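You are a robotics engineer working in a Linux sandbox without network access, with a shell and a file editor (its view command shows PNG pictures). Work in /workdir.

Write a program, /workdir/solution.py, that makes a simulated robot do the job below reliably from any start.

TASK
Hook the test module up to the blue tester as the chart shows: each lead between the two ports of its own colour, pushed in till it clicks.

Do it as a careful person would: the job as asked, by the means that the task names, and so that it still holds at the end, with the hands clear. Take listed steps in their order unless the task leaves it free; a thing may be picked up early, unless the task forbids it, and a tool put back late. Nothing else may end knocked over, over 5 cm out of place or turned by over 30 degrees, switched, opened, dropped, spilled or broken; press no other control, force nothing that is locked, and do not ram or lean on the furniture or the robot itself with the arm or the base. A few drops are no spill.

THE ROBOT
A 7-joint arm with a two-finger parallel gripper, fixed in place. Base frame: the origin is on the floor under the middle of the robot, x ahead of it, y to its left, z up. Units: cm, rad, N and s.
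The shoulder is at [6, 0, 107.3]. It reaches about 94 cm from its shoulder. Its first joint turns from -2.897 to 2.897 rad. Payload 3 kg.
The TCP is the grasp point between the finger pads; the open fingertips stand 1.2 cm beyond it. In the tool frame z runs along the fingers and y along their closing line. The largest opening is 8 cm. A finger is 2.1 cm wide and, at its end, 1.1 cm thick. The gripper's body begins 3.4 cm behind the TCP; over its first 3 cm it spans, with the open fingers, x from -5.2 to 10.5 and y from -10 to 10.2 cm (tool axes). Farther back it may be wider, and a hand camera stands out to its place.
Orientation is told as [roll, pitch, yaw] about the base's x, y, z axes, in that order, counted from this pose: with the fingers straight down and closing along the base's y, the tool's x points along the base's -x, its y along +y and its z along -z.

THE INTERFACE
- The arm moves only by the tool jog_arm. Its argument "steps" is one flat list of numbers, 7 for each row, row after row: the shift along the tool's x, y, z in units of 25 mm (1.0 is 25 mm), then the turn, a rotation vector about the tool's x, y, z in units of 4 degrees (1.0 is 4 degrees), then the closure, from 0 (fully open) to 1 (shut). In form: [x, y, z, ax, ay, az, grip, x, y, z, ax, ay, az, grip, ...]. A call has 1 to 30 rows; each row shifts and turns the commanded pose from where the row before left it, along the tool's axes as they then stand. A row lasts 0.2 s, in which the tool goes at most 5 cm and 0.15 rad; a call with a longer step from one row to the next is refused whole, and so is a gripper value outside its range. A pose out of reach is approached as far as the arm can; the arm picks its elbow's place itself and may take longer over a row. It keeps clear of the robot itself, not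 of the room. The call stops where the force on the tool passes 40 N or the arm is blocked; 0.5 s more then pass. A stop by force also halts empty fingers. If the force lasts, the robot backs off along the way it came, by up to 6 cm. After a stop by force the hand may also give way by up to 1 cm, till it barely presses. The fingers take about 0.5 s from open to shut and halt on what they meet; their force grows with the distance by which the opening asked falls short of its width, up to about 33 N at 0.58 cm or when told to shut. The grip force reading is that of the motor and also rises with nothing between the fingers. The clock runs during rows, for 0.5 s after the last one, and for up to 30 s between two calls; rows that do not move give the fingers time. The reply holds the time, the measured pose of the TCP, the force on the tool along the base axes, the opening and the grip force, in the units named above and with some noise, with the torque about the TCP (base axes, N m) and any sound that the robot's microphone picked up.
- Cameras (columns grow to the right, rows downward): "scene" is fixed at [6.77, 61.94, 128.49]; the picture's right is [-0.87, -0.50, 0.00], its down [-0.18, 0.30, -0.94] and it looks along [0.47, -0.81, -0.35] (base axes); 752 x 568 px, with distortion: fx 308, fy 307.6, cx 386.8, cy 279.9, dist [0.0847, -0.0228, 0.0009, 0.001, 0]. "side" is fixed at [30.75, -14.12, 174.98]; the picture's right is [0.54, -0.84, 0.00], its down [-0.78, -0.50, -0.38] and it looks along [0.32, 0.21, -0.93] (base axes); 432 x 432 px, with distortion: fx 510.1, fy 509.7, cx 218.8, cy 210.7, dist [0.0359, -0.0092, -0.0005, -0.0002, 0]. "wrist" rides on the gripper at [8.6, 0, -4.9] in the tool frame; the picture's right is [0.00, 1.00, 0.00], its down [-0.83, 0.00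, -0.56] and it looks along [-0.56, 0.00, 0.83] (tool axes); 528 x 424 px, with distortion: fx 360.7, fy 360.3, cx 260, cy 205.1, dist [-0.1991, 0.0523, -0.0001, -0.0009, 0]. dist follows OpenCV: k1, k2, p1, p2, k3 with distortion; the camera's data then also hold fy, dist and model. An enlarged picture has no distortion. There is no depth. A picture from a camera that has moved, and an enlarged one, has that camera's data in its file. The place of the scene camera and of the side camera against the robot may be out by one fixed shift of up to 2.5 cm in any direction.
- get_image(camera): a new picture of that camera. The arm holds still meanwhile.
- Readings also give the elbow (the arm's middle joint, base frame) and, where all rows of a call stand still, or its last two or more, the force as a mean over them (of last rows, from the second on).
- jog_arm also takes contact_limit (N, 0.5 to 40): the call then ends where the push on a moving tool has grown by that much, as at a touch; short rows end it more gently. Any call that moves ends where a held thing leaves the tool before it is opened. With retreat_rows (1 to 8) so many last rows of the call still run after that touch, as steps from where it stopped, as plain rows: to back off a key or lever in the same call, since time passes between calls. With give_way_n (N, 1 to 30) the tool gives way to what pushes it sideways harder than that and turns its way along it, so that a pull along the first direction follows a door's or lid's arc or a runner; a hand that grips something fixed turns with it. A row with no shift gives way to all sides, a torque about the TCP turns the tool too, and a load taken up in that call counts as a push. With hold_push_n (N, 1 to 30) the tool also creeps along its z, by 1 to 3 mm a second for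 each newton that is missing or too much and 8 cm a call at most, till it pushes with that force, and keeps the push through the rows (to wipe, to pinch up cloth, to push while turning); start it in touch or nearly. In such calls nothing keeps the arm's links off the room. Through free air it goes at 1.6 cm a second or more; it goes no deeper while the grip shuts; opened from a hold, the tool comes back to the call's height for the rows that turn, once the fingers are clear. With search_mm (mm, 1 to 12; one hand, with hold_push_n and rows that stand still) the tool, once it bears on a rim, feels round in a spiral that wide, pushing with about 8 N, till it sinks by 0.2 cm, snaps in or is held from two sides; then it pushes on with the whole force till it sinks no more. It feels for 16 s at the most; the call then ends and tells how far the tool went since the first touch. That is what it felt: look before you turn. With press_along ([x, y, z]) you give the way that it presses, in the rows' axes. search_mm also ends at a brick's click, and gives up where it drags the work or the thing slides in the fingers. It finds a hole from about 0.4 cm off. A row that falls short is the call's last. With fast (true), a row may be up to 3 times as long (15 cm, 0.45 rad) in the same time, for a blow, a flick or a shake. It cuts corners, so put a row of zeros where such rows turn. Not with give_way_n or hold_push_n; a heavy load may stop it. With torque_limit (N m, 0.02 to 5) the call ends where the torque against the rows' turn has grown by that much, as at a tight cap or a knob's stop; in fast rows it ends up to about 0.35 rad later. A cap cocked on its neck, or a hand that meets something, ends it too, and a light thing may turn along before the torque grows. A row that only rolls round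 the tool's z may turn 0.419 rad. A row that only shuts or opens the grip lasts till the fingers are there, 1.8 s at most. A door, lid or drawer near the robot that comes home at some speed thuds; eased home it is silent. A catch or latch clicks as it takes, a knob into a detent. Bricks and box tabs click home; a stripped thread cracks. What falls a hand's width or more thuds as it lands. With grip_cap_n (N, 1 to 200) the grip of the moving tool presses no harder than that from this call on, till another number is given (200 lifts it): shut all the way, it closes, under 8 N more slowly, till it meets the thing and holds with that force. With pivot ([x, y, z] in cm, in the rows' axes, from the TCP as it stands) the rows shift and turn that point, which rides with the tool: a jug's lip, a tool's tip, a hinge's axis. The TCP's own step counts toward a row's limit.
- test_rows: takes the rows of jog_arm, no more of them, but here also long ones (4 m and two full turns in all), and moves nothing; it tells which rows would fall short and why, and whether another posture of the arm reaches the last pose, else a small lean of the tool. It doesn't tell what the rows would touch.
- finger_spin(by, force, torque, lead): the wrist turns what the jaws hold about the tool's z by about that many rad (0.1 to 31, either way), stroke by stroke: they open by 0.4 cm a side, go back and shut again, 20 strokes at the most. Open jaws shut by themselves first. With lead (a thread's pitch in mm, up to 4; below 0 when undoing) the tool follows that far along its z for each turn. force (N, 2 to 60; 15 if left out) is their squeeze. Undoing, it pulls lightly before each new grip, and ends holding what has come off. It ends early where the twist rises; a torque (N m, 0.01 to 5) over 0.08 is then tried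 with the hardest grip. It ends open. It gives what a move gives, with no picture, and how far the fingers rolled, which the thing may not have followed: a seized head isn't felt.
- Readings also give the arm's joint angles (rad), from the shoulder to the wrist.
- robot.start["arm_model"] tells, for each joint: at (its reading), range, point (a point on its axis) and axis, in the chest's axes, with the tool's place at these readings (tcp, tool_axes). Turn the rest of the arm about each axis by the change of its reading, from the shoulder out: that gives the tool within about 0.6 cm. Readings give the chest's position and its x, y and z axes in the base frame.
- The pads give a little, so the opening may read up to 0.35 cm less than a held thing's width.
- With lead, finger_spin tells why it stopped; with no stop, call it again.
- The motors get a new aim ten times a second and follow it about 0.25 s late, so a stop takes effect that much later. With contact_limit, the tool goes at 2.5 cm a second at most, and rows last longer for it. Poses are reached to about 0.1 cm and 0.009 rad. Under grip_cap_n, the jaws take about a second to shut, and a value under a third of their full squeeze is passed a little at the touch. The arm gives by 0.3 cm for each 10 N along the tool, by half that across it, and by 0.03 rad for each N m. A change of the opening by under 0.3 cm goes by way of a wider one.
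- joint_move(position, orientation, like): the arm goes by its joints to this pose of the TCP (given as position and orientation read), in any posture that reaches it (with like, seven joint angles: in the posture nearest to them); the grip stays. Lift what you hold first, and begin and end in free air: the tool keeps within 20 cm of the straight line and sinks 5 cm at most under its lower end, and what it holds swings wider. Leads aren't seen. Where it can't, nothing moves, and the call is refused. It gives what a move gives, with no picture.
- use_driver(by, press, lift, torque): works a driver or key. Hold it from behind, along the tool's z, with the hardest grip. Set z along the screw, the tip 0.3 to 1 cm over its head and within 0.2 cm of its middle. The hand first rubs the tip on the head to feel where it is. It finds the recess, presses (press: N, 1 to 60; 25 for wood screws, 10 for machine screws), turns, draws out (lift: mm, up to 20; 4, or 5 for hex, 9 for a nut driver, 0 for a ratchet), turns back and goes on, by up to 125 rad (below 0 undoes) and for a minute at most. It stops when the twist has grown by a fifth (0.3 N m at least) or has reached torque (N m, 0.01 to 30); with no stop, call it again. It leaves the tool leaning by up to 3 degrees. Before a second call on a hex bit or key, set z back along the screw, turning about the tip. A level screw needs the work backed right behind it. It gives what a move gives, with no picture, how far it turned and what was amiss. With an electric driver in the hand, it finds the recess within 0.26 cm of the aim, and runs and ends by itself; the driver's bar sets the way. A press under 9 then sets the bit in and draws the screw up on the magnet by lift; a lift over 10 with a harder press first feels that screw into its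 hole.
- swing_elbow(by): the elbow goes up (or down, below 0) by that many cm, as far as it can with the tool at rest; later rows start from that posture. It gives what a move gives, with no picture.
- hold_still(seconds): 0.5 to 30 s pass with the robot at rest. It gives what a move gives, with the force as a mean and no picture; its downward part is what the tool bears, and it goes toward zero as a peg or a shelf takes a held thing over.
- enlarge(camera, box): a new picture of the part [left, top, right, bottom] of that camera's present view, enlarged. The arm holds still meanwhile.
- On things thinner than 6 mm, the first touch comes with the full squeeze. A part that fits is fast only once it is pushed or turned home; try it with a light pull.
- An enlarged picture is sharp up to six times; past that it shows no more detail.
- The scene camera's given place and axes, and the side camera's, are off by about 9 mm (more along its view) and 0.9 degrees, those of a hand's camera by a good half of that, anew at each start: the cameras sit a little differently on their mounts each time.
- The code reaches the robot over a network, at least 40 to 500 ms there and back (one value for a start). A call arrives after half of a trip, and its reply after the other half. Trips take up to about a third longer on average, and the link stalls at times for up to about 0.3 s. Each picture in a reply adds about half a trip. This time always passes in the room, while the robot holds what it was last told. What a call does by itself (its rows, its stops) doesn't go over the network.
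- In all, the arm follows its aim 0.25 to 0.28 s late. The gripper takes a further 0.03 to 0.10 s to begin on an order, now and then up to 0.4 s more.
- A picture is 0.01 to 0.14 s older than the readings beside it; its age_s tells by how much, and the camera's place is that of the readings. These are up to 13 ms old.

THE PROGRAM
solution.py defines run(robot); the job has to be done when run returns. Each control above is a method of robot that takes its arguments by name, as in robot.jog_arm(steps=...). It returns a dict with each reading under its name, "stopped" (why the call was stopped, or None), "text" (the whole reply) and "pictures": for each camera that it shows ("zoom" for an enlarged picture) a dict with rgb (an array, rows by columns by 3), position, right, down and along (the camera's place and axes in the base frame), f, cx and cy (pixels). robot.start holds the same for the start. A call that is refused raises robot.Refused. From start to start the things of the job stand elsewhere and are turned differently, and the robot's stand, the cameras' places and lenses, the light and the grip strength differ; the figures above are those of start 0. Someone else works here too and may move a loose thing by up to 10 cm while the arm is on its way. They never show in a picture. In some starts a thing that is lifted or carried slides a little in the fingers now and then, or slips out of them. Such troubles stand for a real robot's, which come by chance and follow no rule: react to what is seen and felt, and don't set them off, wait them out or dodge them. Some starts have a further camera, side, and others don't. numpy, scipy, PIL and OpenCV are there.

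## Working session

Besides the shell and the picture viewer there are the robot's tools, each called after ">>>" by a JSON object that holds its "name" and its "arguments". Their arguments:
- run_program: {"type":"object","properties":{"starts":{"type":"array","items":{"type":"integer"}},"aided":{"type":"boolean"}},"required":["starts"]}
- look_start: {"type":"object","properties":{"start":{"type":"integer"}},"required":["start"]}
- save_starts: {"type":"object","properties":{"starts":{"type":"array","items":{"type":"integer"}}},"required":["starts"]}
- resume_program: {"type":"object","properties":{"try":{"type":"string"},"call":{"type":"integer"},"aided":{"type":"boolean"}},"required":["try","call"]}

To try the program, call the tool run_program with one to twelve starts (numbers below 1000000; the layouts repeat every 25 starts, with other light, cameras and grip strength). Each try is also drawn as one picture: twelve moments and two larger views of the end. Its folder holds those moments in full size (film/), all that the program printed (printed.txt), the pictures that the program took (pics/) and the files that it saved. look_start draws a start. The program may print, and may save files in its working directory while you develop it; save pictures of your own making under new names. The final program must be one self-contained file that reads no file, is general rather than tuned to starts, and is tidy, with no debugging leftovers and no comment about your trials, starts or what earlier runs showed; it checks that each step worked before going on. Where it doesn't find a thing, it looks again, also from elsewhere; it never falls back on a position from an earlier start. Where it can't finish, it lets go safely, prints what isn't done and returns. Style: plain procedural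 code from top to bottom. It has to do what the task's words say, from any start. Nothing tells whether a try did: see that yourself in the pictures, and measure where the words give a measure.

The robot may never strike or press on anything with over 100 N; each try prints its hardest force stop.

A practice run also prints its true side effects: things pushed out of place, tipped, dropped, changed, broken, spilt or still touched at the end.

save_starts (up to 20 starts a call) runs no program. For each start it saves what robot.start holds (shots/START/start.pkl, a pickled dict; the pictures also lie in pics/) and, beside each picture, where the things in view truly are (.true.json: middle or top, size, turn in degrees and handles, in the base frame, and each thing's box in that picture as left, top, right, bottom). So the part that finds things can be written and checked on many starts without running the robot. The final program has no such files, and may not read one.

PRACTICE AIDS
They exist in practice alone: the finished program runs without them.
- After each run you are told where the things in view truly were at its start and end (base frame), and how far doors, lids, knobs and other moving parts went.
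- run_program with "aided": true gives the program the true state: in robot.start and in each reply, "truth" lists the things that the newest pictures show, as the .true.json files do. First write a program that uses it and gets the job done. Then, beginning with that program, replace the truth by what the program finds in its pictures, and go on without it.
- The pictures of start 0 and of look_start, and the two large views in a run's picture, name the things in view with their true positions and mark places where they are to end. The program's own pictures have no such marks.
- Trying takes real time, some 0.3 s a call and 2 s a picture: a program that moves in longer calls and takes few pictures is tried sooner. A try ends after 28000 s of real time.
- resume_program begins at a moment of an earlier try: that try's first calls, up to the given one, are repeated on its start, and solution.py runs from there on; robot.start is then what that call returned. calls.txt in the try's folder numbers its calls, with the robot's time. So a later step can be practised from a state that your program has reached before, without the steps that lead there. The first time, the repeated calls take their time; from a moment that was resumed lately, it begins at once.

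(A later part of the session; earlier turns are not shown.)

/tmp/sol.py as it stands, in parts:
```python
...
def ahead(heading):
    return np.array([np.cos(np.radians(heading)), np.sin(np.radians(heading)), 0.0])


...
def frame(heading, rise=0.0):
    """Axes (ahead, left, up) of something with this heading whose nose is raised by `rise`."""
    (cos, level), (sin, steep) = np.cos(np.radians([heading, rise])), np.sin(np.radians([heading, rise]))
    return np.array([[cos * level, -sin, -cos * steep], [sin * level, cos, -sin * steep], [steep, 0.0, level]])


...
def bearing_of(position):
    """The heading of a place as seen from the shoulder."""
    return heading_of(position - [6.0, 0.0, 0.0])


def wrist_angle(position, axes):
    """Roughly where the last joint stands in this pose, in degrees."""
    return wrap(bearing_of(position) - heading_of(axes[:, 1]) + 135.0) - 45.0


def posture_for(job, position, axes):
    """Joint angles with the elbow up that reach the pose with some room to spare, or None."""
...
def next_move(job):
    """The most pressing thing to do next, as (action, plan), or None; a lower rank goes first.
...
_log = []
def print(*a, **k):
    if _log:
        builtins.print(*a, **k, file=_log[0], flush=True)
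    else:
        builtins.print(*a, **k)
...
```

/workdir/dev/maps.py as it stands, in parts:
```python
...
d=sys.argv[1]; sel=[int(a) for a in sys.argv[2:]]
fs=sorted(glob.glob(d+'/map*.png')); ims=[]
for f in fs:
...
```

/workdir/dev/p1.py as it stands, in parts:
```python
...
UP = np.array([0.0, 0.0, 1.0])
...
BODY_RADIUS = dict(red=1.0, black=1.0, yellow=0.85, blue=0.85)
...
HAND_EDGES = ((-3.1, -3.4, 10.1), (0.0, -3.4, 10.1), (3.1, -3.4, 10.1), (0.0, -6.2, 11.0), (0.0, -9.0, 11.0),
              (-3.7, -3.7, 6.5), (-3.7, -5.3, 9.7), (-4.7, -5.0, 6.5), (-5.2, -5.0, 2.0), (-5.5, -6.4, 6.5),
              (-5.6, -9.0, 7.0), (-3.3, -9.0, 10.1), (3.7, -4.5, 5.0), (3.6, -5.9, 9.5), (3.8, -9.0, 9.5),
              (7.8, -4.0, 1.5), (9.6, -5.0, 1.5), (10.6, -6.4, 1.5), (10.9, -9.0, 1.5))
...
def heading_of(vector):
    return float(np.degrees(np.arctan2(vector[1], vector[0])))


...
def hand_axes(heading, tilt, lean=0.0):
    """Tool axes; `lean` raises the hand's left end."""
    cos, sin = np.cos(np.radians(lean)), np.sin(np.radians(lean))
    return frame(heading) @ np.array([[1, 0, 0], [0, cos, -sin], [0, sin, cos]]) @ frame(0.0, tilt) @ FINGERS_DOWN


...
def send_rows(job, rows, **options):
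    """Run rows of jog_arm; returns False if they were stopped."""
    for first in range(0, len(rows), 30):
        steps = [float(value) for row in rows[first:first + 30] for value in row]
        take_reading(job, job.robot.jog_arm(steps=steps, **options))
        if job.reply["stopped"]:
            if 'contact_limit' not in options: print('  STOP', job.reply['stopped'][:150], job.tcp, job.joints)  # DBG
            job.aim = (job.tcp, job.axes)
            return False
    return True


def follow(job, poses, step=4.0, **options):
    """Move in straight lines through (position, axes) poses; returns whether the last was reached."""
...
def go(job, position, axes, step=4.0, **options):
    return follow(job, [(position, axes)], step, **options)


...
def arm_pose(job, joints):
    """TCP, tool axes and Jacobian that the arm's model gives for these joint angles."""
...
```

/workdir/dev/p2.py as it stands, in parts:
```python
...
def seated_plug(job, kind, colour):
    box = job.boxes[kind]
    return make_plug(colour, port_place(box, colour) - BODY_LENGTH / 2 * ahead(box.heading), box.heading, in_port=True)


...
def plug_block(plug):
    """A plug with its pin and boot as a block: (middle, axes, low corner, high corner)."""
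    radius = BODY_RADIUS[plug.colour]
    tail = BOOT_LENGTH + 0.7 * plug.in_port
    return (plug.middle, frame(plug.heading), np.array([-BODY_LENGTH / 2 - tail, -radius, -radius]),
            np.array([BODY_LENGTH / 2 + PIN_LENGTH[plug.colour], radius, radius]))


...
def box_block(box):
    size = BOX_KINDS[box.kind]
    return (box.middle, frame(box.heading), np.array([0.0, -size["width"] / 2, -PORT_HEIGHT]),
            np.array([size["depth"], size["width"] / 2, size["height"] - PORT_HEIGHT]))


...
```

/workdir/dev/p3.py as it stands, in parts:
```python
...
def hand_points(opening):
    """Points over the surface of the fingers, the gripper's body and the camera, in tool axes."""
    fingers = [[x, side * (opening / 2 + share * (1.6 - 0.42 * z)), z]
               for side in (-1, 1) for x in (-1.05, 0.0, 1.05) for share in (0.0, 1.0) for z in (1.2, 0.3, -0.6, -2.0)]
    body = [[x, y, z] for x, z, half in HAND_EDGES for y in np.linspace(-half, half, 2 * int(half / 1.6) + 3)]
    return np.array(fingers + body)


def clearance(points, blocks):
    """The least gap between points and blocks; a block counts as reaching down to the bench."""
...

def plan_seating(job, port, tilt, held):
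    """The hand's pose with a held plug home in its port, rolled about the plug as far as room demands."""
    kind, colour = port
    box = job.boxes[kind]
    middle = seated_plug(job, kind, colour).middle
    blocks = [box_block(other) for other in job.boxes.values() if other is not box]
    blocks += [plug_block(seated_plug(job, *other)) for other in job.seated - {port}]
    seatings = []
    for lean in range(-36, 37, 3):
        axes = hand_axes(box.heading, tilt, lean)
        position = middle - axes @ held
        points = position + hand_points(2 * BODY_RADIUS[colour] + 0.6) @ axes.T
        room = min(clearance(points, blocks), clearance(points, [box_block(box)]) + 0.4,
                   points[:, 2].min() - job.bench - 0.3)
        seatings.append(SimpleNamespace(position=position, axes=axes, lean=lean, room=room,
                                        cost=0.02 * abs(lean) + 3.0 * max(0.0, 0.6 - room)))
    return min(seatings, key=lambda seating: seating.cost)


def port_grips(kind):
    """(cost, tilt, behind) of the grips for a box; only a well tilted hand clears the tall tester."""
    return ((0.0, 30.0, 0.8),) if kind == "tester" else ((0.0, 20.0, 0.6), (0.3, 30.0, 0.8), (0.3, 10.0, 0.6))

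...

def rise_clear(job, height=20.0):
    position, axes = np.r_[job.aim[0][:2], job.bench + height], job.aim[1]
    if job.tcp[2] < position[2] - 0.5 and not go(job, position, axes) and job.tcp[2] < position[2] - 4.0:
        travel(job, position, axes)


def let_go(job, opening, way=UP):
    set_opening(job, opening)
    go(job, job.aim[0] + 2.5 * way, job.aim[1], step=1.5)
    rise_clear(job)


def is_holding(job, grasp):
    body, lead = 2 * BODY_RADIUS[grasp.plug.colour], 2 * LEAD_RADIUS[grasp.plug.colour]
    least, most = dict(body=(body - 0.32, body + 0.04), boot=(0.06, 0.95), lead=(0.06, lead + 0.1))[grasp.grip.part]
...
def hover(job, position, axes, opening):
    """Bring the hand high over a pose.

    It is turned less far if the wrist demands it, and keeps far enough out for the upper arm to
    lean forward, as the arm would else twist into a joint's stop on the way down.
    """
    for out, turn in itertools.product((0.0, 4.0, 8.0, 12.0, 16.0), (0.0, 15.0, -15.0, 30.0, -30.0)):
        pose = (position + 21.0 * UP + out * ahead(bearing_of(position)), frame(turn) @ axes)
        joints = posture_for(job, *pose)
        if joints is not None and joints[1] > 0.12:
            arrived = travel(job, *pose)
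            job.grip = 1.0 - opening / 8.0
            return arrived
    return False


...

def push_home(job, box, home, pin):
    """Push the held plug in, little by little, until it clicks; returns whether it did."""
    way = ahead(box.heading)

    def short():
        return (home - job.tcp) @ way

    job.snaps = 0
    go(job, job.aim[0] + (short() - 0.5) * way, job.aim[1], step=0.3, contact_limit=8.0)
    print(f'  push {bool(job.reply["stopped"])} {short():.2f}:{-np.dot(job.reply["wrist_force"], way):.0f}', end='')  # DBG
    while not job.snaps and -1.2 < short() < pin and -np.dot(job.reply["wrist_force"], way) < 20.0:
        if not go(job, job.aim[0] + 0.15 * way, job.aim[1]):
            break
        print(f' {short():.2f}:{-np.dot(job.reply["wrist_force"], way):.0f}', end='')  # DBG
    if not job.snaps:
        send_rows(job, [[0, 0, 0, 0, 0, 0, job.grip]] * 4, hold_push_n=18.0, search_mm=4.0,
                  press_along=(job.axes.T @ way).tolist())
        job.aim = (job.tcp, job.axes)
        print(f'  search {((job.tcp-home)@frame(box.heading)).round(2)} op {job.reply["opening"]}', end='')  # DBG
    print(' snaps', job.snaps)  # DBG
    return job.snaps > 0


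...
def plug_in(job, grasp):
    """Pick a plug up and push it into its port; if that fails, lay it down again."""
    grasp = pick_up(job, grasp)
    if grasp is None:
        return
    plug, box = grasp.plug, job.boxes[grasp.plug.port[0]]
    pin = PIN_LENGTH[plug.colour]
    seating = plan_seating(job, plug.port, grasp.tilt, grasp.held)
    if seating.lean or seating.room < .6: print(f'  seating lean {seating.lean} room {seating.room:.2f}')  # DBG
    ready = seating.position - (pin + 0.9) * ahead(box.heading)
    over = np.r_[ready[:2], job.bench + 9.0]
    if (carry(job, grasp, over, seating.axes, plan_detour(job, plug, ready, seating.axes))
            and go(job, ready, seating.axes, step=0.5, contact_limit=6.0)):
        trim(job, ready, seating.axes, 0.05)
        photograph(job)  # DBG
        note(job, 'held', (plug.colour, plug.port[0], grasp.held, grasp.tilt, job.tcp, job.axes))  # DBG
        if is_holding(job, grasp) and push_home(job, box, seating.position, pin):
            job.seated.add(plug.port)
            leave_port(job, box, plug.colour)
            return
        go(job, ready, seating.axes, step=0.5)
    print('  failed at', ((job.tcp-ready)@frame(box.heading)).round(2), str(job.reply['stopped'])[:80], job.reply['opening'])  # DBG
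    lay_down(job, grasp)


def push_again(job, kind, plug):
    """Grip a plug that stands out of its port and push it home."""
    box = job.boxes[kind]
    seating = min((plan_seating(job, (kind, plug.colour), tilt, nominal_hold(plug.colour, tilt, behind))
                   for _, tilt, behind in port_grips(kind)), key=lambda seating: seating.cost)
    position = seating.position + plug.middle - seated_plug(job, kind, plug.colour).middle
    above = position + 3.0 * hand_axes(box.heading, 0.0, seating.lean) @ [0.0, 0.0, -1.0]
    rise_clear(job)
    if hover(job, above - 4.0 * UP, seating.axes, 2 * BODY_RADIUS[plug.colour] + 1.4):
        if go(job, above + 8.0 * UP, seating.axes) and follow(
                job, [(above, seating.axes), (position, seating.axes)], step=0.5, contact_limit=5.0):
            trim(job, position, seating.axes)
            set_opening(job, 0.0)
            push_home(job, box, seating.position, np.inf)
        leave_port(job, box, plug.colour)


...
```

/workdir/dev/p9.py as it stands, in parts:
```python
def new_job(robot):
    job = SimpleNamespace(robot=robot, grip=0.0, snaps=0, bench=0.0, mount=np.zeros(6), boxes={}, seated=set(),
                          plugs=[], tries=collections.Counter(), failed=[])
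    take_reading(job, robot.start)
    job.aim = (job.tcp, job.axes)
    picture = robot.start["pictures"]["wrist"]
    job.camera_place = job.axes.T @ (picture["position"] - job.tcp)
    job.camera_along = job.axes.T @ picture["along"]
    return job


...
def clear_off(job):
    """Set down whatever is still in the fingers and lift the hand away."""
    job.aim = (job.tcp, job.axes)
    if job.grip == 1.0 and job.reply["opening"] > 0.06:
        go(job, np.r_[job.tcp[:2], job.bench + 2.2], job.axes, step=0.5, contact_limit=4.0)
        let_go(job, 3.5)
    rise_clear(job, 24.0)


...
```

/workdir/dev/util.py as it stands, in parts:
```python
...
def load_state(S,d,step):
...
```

View /tmp/m.png

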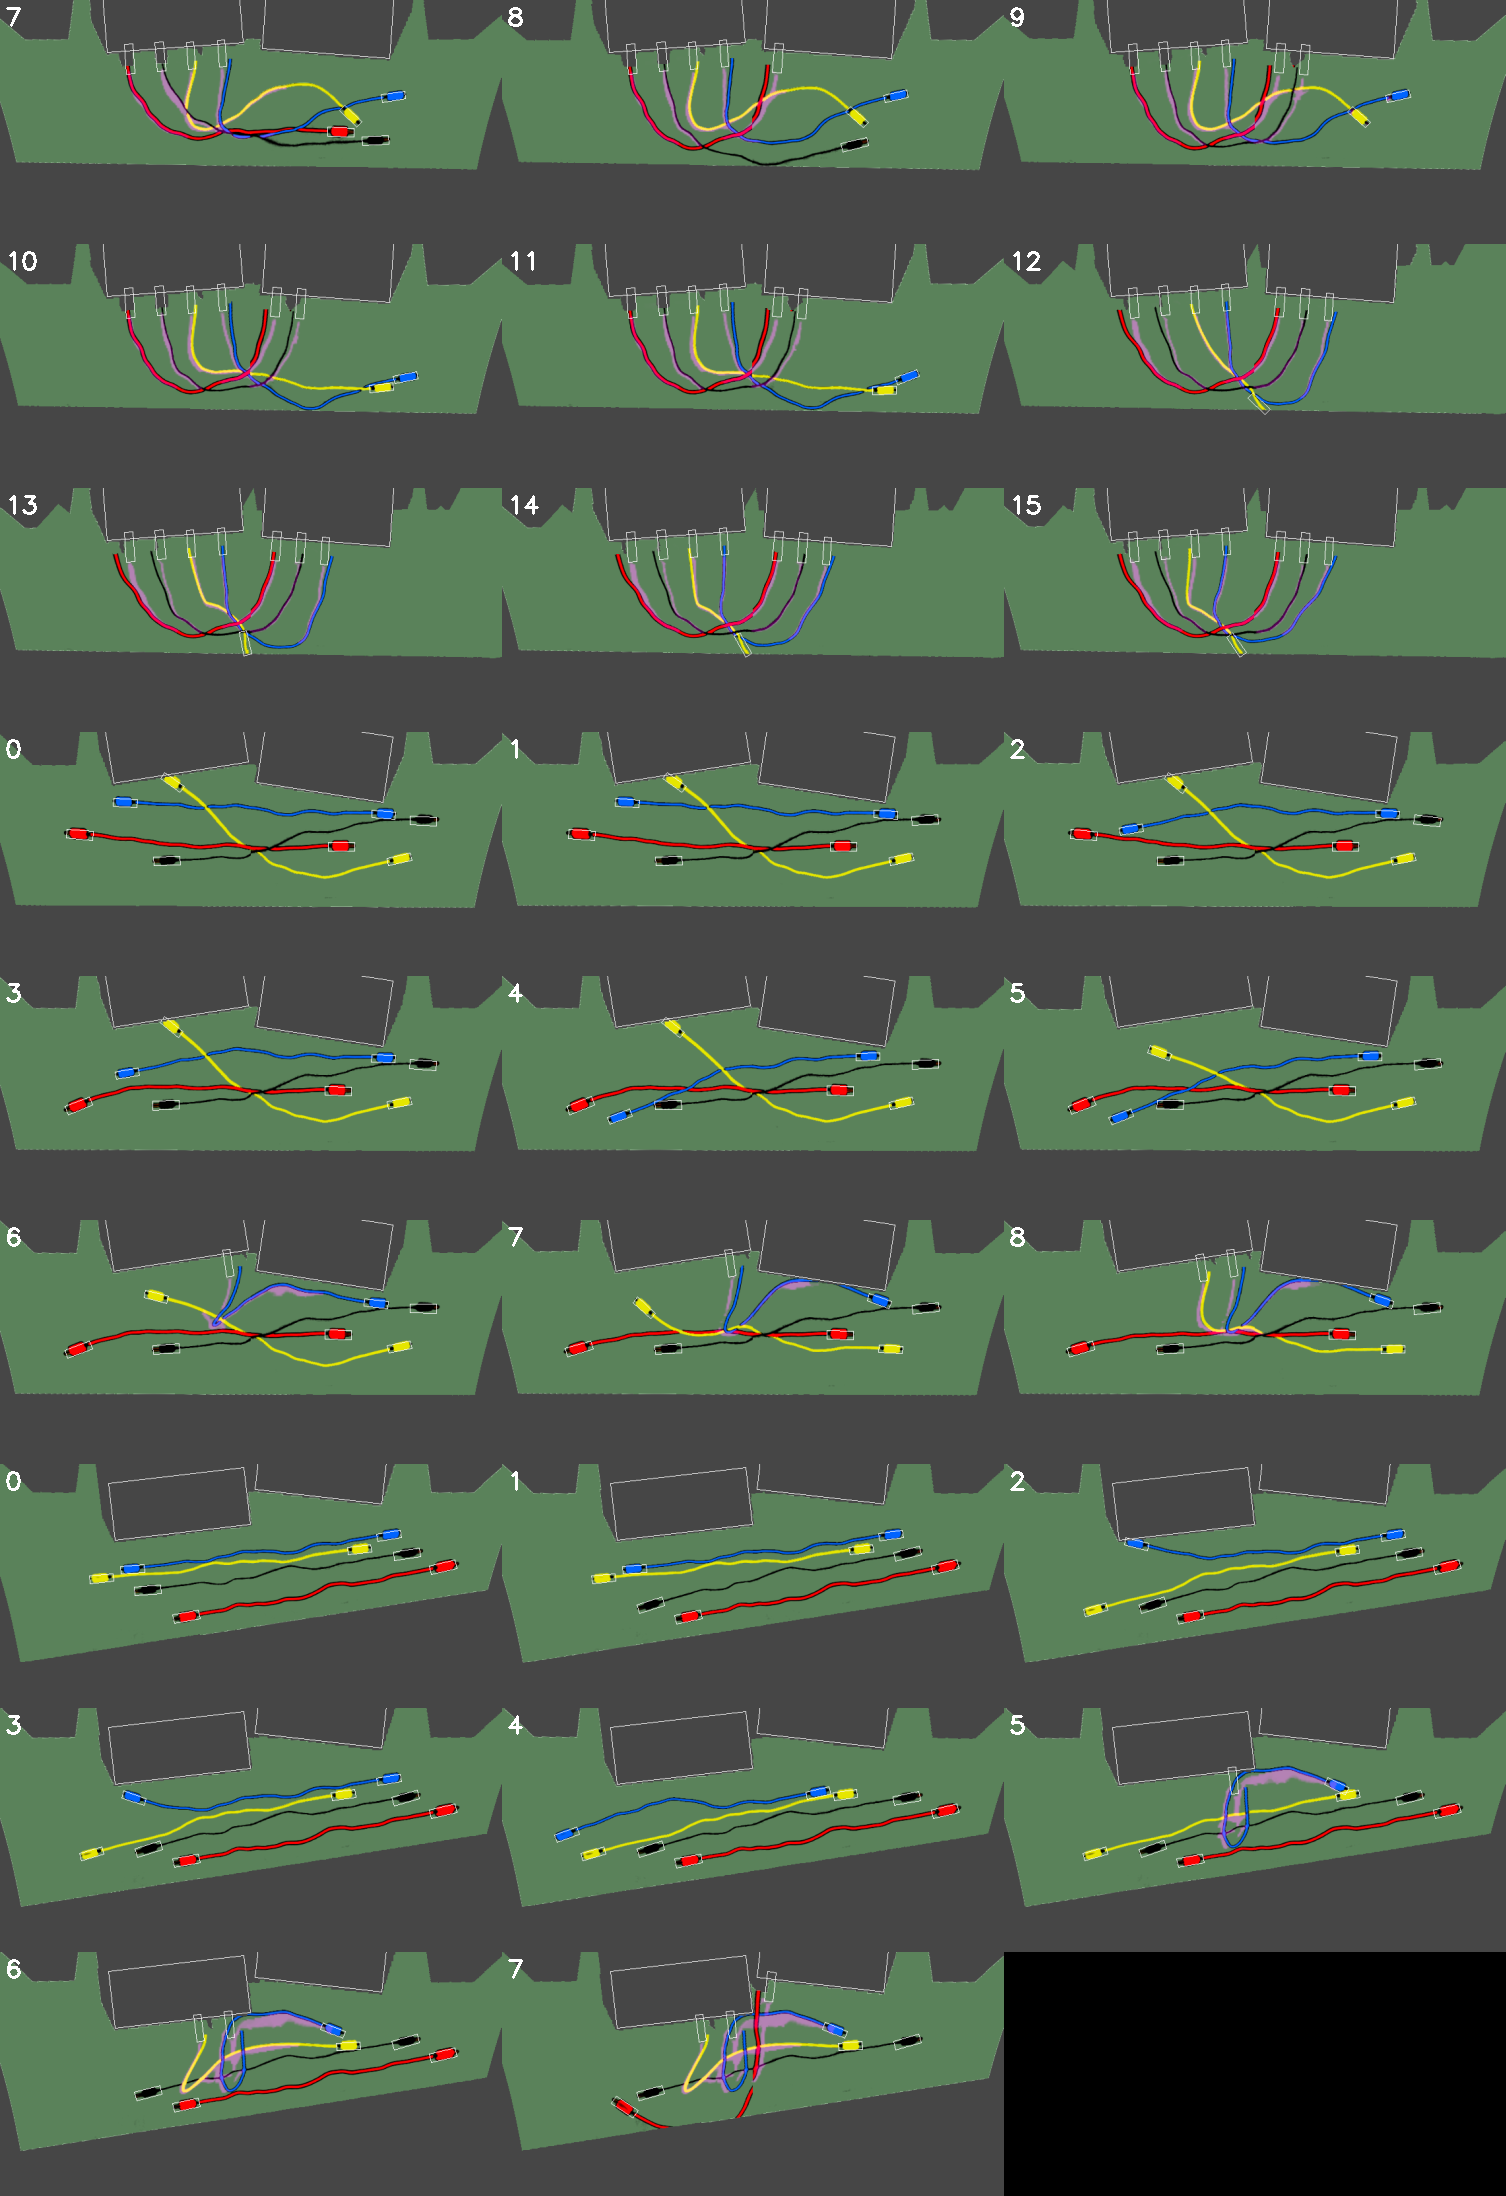

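```bash
cd /workdir; cat > dev/strip.py <<'E'
"""dev/strip.py RUN... : all maps of several runs, small, labelled with the move made"""
import cv2,numpy as np,glob,sys,re
ims=[]
for a in sys.argv[1:]:
    a,_,rng=a.partition(':'); lo,hi=map(int,rng.split('-')) if rng else (0,99)
    d=sorted(glob.glob(f'/workdir/runs/*_start{a}/log.txt'))[-1][:-8]
    mv={int(m[1]):f'{m[2][:2]} {m[3][0]}-{m[4]}' for m in re.finditer(r'^(\d+) (\w+) (\w+) (\w+)',open(d+'/log.txt').read(),re.M)}
    for f in sorted(glob.glob(d+'/map*.png')):
        i=int(f[-6:-4])
        if not lo<=i<=hi: continue
        im=cv2.resize(cv2.imread(f)[20:330,30:740],None,fx=.45,fy=.45,interpolation=cv2.INTER_AREA)
        cv2.putText(im,f'{a}:{i} {mv.get(i,"")}',(3,13),0,.45,(255,255,255),1,cv2.LINE_AA); ims.append(im)
while len(ims)%6: ims.append(ims[0]*0)
cv2.imwrite('/tmp/m.png',np.vstack([np.hstack(ims[j:j+6]) for j in range(0,len(ims),6)]))
E
python dev/strip.py 201 215 204 210 211
```

```text
(no output)
```

View /tmp/m.png

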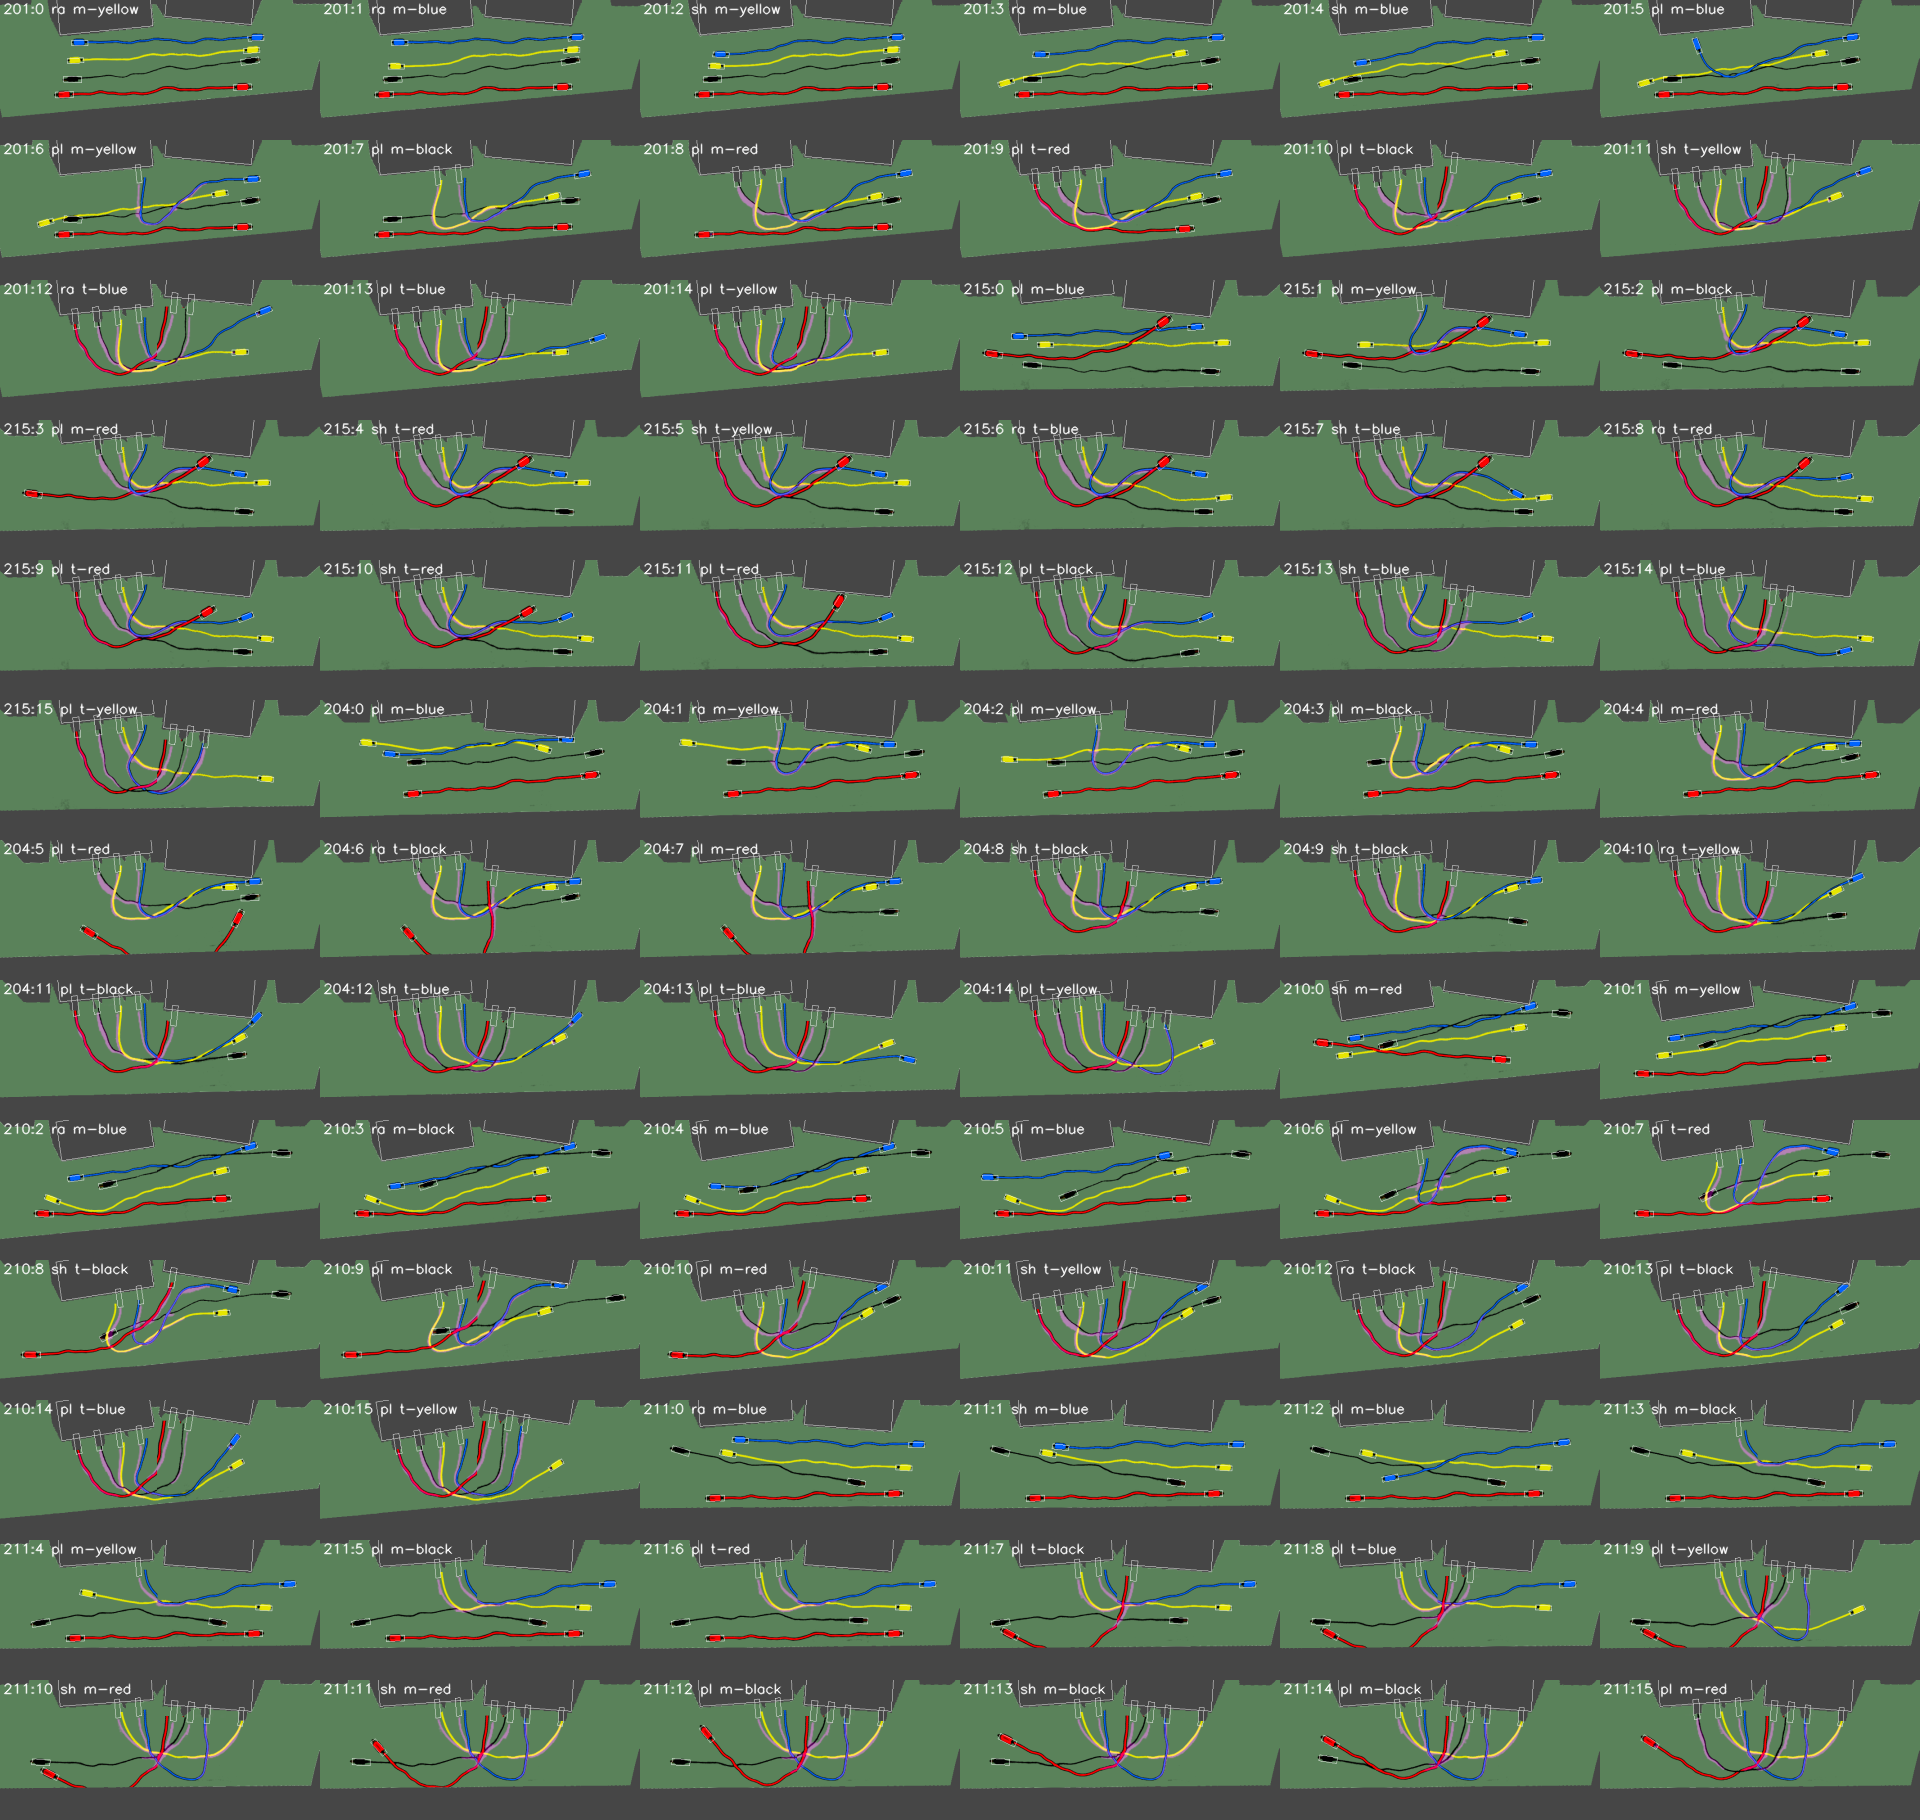

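```bash
cd /workdir; python - <<'E'
import cv2,numpy as np,glob
a=cv2.imread('runs/016_start202/film.png'); b=cv2.imread('runs/016_start212/film.png'); print(a.shape)
h=a.shape[0]
out=np.vstack([x[int(h*.56):] for x in (a,b)])
cv2.imwrite('/tmp/m.png',out); print(out.shape)
E
cat > /tmp/h.py <<'E'
import sys; sys.path[:0]=['/tmp','/workdir/dev']
import sol as S, util, numpy as np, glob
for a in ('213:17','224:6','215:4','215:9','212:2','213:4'):
    s,k=a.split(':'); d=f'/workdir/runs/016_start{s}'
    job=util.load_state(S,d,int(k)); S._log.append(open('/dev/null','w'))
    act,p=S.next_move(job)
    ok=[(o,t,None if j is None else round(j[1],2)) for o in (0,8,16) for t in (0,30,-30) for j in [S.posture_for(job,p.position+21*S.UP+o*S.ahead(S.bearing_of(p.position)),S.frame(t)@p.axes)]]
    print(a,act.__name__,p.plug.port,p.position.round(),round(S.wrist_angle(p.position,p.axes)),p.grip.tilt,ok)
E
python /tmp/h.py; grep -A2 -E '^(4|9) ' runs/016_start215/log.txt | cut -c1-120; grep -A3 -E '^2 ' runs/016_start212/log.txt | cut -c1-120; grep -A3 -E '^6 ' runs/016_start224/log.txt | cut -c1-120
```

```text
(1000, 1280, 3)
(880, 1280, 3)
213:17 shift ('tester', 'blue') [37. 19. 76.] 99 4.0 [(0, 0, np.float64(-0.4)), (0, 30, np.float64(-0.42)), (0, -30, np.float64(-0.51)), (8, 0, np.float64(-0.15)), (8, 30, np.float64(-0.16)), (8, -30, None), (16, 0, np.float64(0.07)), (16, 30, np.float64(0.06)), (16, -30, None)]
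224:6 plug_in ('tester', 'blue') [74. 24. 76.] 76 30.0 [(0, 0, np.float64(0.6)), (0, 30, np.float64(0.49)), (0, -30, np.float64(0.83)), (8, 0, np.float64(0.94)), (8, 30, np.float64(0.74)), (8, -30, None), (16, 0, None), (16, 30, None), (16, -30, None)]
215:4 shift ('tester', 'red') [55. 41. 76.] 7 27.0 [(0, 0, np.float64(0.25)), (0, 30, np.float64(0.25)), (0, -30, np.float64(0.26)), (8, 0, np.float64(0.45)), (8, 30, np.float64(0.46)), (8, -30, np.float64(0.47)), (16, 0, np.float64(0.68)), (16, 30, np.float64(0.69)), (16, -30, np.float64(0.72))]
215:9 plug_in ('tester', 'red') [52. 38. 76.] 39 30.0 [(0, 0, np.float64(0.17)), (0, 30, np.float64(0.16)), (0, -30, np.float64(0.24)), (8, 0, np.float64(0.37)), (8, 30, np.float64(0.35)), (8, -30, np.float64(0.45)), (16, 0, np.float64(0.59)), (16, 30, np.float64(0.56)), (16, -30, np.float64(0.7))]
212:2 plug_in ('module', 'yellow') [17. 78. 76.] -60 10.0 [(0, 0, np.float64(0.88)), (0, 30, np.float64(1.01)), (0, -30, np.float64(0.82)), (8, 0, None), (8, 30, None), (8, -30, None), (16, 0, None), (16, 30, None), (16, -30, None)]
213:4 shift ('module', 'red') [14. 63. 76.] 8 27.0 [(0, 0, np.float64(0.24)), (0, 30, np.float64(0.24)), (0, -30, np.float64(0.26)), (8, 0, np.float64(0.44)), (8, 30, np.float64(0.45)), (8, -30, np.float64(0.46)), (16, 0, np.float64(0.67)), (16, 30, np.float64(0.68)), (16, -30, np.float64(0.71))]
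4 shift tester red t 286.7 4 / 4
  look q1.00 d[-0.11  0.   -0.01] h-1.1 r-0.1
  look q0.93 d[-0.12 -0.02  0.03] h0.2 r-1.0
--
9 plug_in tester red t 482.3 4 / 4
  look q1.00 d[-0.04  0.03 -0.01] h-0.6 r-0.1
   opt sh t-red 2.0+1.5   opt ra t-red 2.5+3.4
2 plug_in module yellow t 179.9 7 / 7
  look q1.00 d[-0.06 -0.03 -0.01] h0.2 r-0.1
  look q1.00 d[ 0.03 -0.03 -0.04] h0.3 r-2.2
  touch [-0.04 -0.01  1.27] [-2.3, -1.0, 1.6] 8 10.0 3.8
6 plug_in tester blue t 374.6 2 / 2
  look q0.95 d[-0.03  0.02 -0.01] h-1.6 r-0.2
   opt sh t-yellow 1.5+1.7   opt pl t-blue 2.0+3.3   opt sh t-blue 2.0+0.7   opt ra t-yellow 2.0+5.4
7 shift tester blue t 392.6 2 / 2
```

View /tmp/m.png

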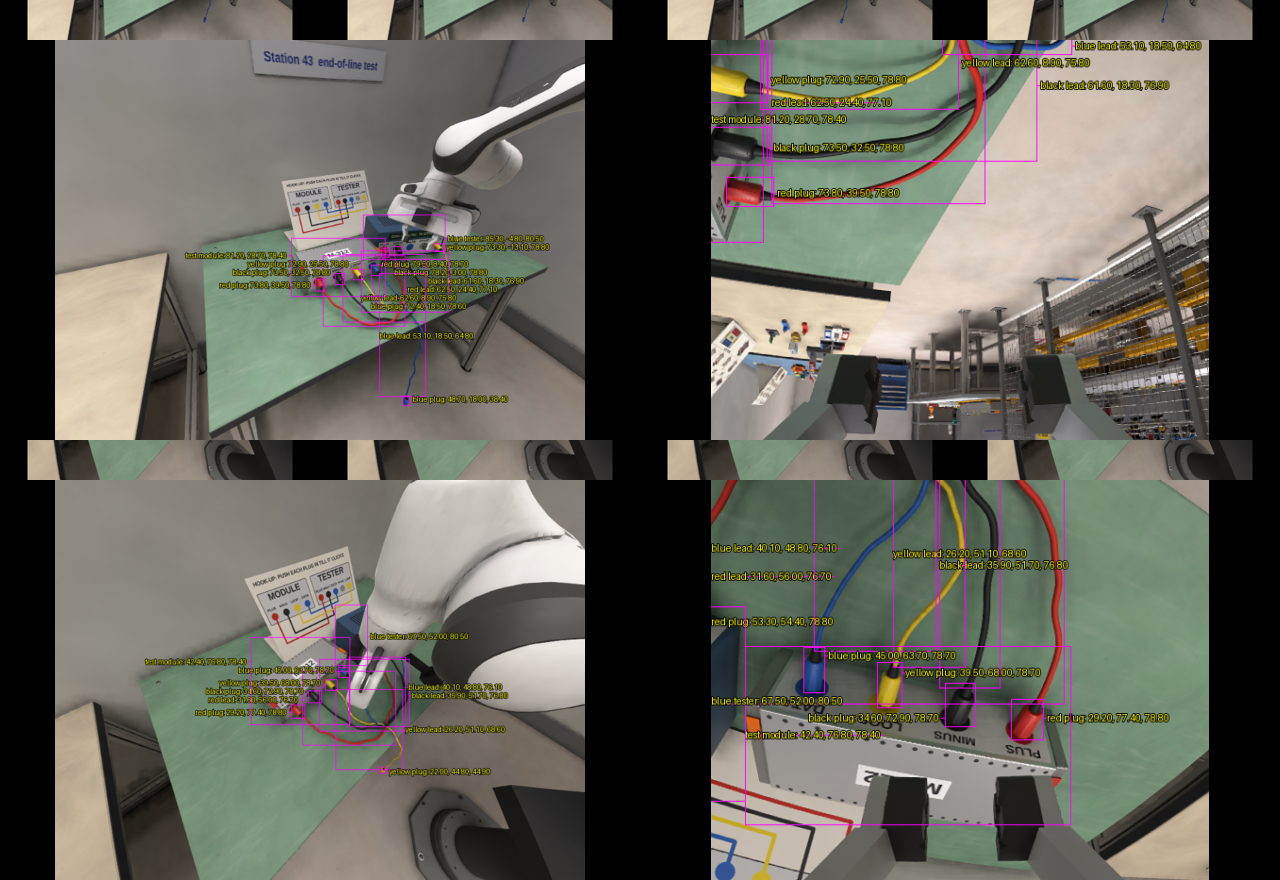

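```bash
cd /workdir; cp dev/p3.py dev/p3_run016.py; cp dev/p2.py dev/p2_run016.py; cp dev/p1.py dev/p1_run016.py; cat > /tmp/ed.py <<'E'
import re
def sub(path, old, new, count=1):
    s=open(path).read()
    assert s.count(old)>=1, (path, old[:70])
    assert count!=1 or s.count(old)==1, ('many', old[:70])
    open(path,'w').write(s.replace(old,new))
def func(path, name, new):
    s=open(path).read()
    m=re.search(rf'^def {name}\(.*?(?=^\n\n(?:def |# -----|@|class )|\Z)', s, re.S|re.M)
    assert m, name
    open(path,'w').write(s[:m.start()]+new.strip('\n')+'\n'+s[m.end():])
P1,P2,P3,P9=[f'/workdir/dev/p{i}.py' for i in (1,2,3,9)]
E
cat > /tmp/e1.py <<'E'
import sys; sys.path.insert(0,'/tmp')
from ed import *
sub(P3,'''    body = [[x, y, z] for x, z, half in HAND_EDGES''','''    fingers += [[x, side * (opening / 2 + y), -2.6] for side in (-1, 1) for x in (-1.1, 0.0, 1.1) for y in (3.8, 5.0, 6.2)]
    body = [[x, y, z] for x, z, half in HAND_EDGES''')
sub(P3,'''"""Points over the surface of the fingers, the gripper's body and the camera, in tool axes."""''','''"""Points over the surface of the fingers, their slides, the gripper's body and the camera, in tool axes."""''')
func(P3,'plan_seating','''
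def plan_seating(job, port, tilt, held):
    """The hand's pose with a held plug home in its port, rolled about the plug as far as room demands.

    More room is asked for at a port where a push has already been in vain.
    """
    kind, colour = port
    box = job.boxes[kind]
    middle = seated_plug(job, kind, colour).middle
    blocks = [box_block(other) for other in job.boxes.values() if other is not box]
    blocks += [plug_block(seated_plug(job, *other)) for other in job.seated - {port}]
    seatings = []
    for lean in range(-36, 37, 3):
        axes = hand_axes(box.heading, tilt, lean)
        position = middle - axes @ held
        points = position + hand_points(2 * BODY_RADIUS[colour] + 0.6) @ axes.T
        room = min(clearance(points, blocks) - 0.5 * min(job.vain_pushes[port], 2),
                   clearance(points, [box_block(box)]) + 0.4, points[:, 2].min() - job.bench - 0.3)
        seatings.append(SimpleNamespace(position=position, axes=axes, cost=0.02 * abs(lean) + 3.0 * max(0.0, 0.7 - room)))
        seatings[-1].lean, seatings[-1].room = lean, room  # DBG
    return min(seatings, key=lambda seating: seating.cost)
''')
sub(P3,'''    above = position + 3.0 * hand_axes(box.heading, 0.0, seating.lean) @ [0.0, 0.0, -1.0]
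''','''    above = position + 3.0 * np.cross(ahead(box.heading), seating.axes[:, 1])
''')
func(P3,'push_home','''
def push_home(job, port, home, pin):
    """Push the held plug in, little by little, until it clicks; returns whether it did."""
    way = ahead(job.boxes[port[0]].heading)

    def short():
        return (home - job.tcp) @ way

    def press(limit):
        while not job.snaps and -1.2 < short() < pin and -np.dot(job.reply["wrist_force"], way) < limit:
            if not go(job, job.aim[0] + 0.15 * way, job.aim[1]):
                break
            print(f' {short():.2f}:{-np.dot(job.reply["wrist_force"], way):.0f}', end='')  # DBG

    job.snaps = 0
    go(job, job.aim[0] + (short() - 0.5) * way, job.aim[1], step=0.3, contact_limit=8.0)
    print(f'  push {bool(job.reply["stopped"])} {short():.2f}:{-np.dot(job.reply["wrist_force"], way):.0f}', end='')  # DBG
    press(20.0)
    if not job.snaps:
        print(f' M{(np.array(job.reply["moment"])@frame(heading_of(way))).round(2)}', end='')  # DBG
        send_rows(job, [[0, 0, 0, 0, 0, 0, job.grip]] * 4, hold_push_n=14.0, search_mm=4.0,
                  press_along=(job.axes.T @ way).tolist())
        job.aim = (job.tcp, job.axes)
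        print(f'  search {((job.tcp-home)@frame(heading_of(way))).round(2)} op {job.reply["opening"]}', end='')  # DBG
        press(26.0)
    print(' snaps', job.snaps)  # DBG
    job.vain_pushes[port] += not job.snaps
    return job.snaps > 0
''')
sub(P1,"if 'contact_limit' not in options: print","if not options: print")
sub(P3,'push_home(job, box, seating.position, pin)','push_home(job, plug.port, seating.position, pin)')
sub(P3,'push_home(job, box, seating.position, np.inf)','push_home(job, (kind, plug.colour), seating.position, np.inf)')
sub(P9,'plugs=[], tries=collections.Counter(), failed=[])','plugs=[], tries=collections.Counter(), vain_pushes=collections.Counter(), failed=[])')
sub(P3,'itertools.product((0.0, 4.0, 8.0, 12.0, 16.0), (0.0, 15.0','itertools.product(np.arange(0.0, 33.0, 4.0), (0.0, 15.0')

# ---- leaving
func(P3,'rise_clear','''
def rise_clear(job, height=20.0):
    """Lift the hand straight up or, if a joint of the wrist is at its stop, by the shoulder and the elbow alone."""
    if job.tcp[2] > job.bench + height - 0.5 or go(job, np.r_[job.aim[0][:2], job.bench + height], job.aim[1]):
        return
    print('  ESCAPE', job.tcp, job.joints)  # DBG
    joints, poses = job.joints.copy(), []
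    start, turn, jacobian = arm_pose(job, joints)
    for _ in range(int(job.bench + height - job.tcp[2]) // 2):
        joints[[0, 1, 3]] += np.linalg.lstsq(jacobian[:3, [0, 1, 3]], 2.0 * UP - 0.8 * ahead(job.heading), rcond=None)[0]
        position, axes, jacobian = arm_pose(job, joints)
        poses.append((job.tcp + position - start, axes @ turn.T @ job.axes))
    follow(job, poses, contact_limit=10.0)
''')
E
python /tmp/e1.py; grep -n 'job.heading\|job.bench' dev/p9.py; grep -n "rise_clear" dev/*[0-9].py | grep -v _run
```

```text
40:        go(job, np.r_[job.tcp[:2], job.bench + 2.2], job.axes, step=0.5, contact_limit=4.0)
dev/p3.py:398:def rise_clear(job, height=20.0):
dev/p3.py:415:    rise_clear(job)
dev/p3.py:636:    rise_clear(job)
dev/p3.py:674:    rise_clear(job)
dev/p3.py:705:        rise_clear(job)
dev/p9.py:42:    rise_clear(job, 24.0)
```

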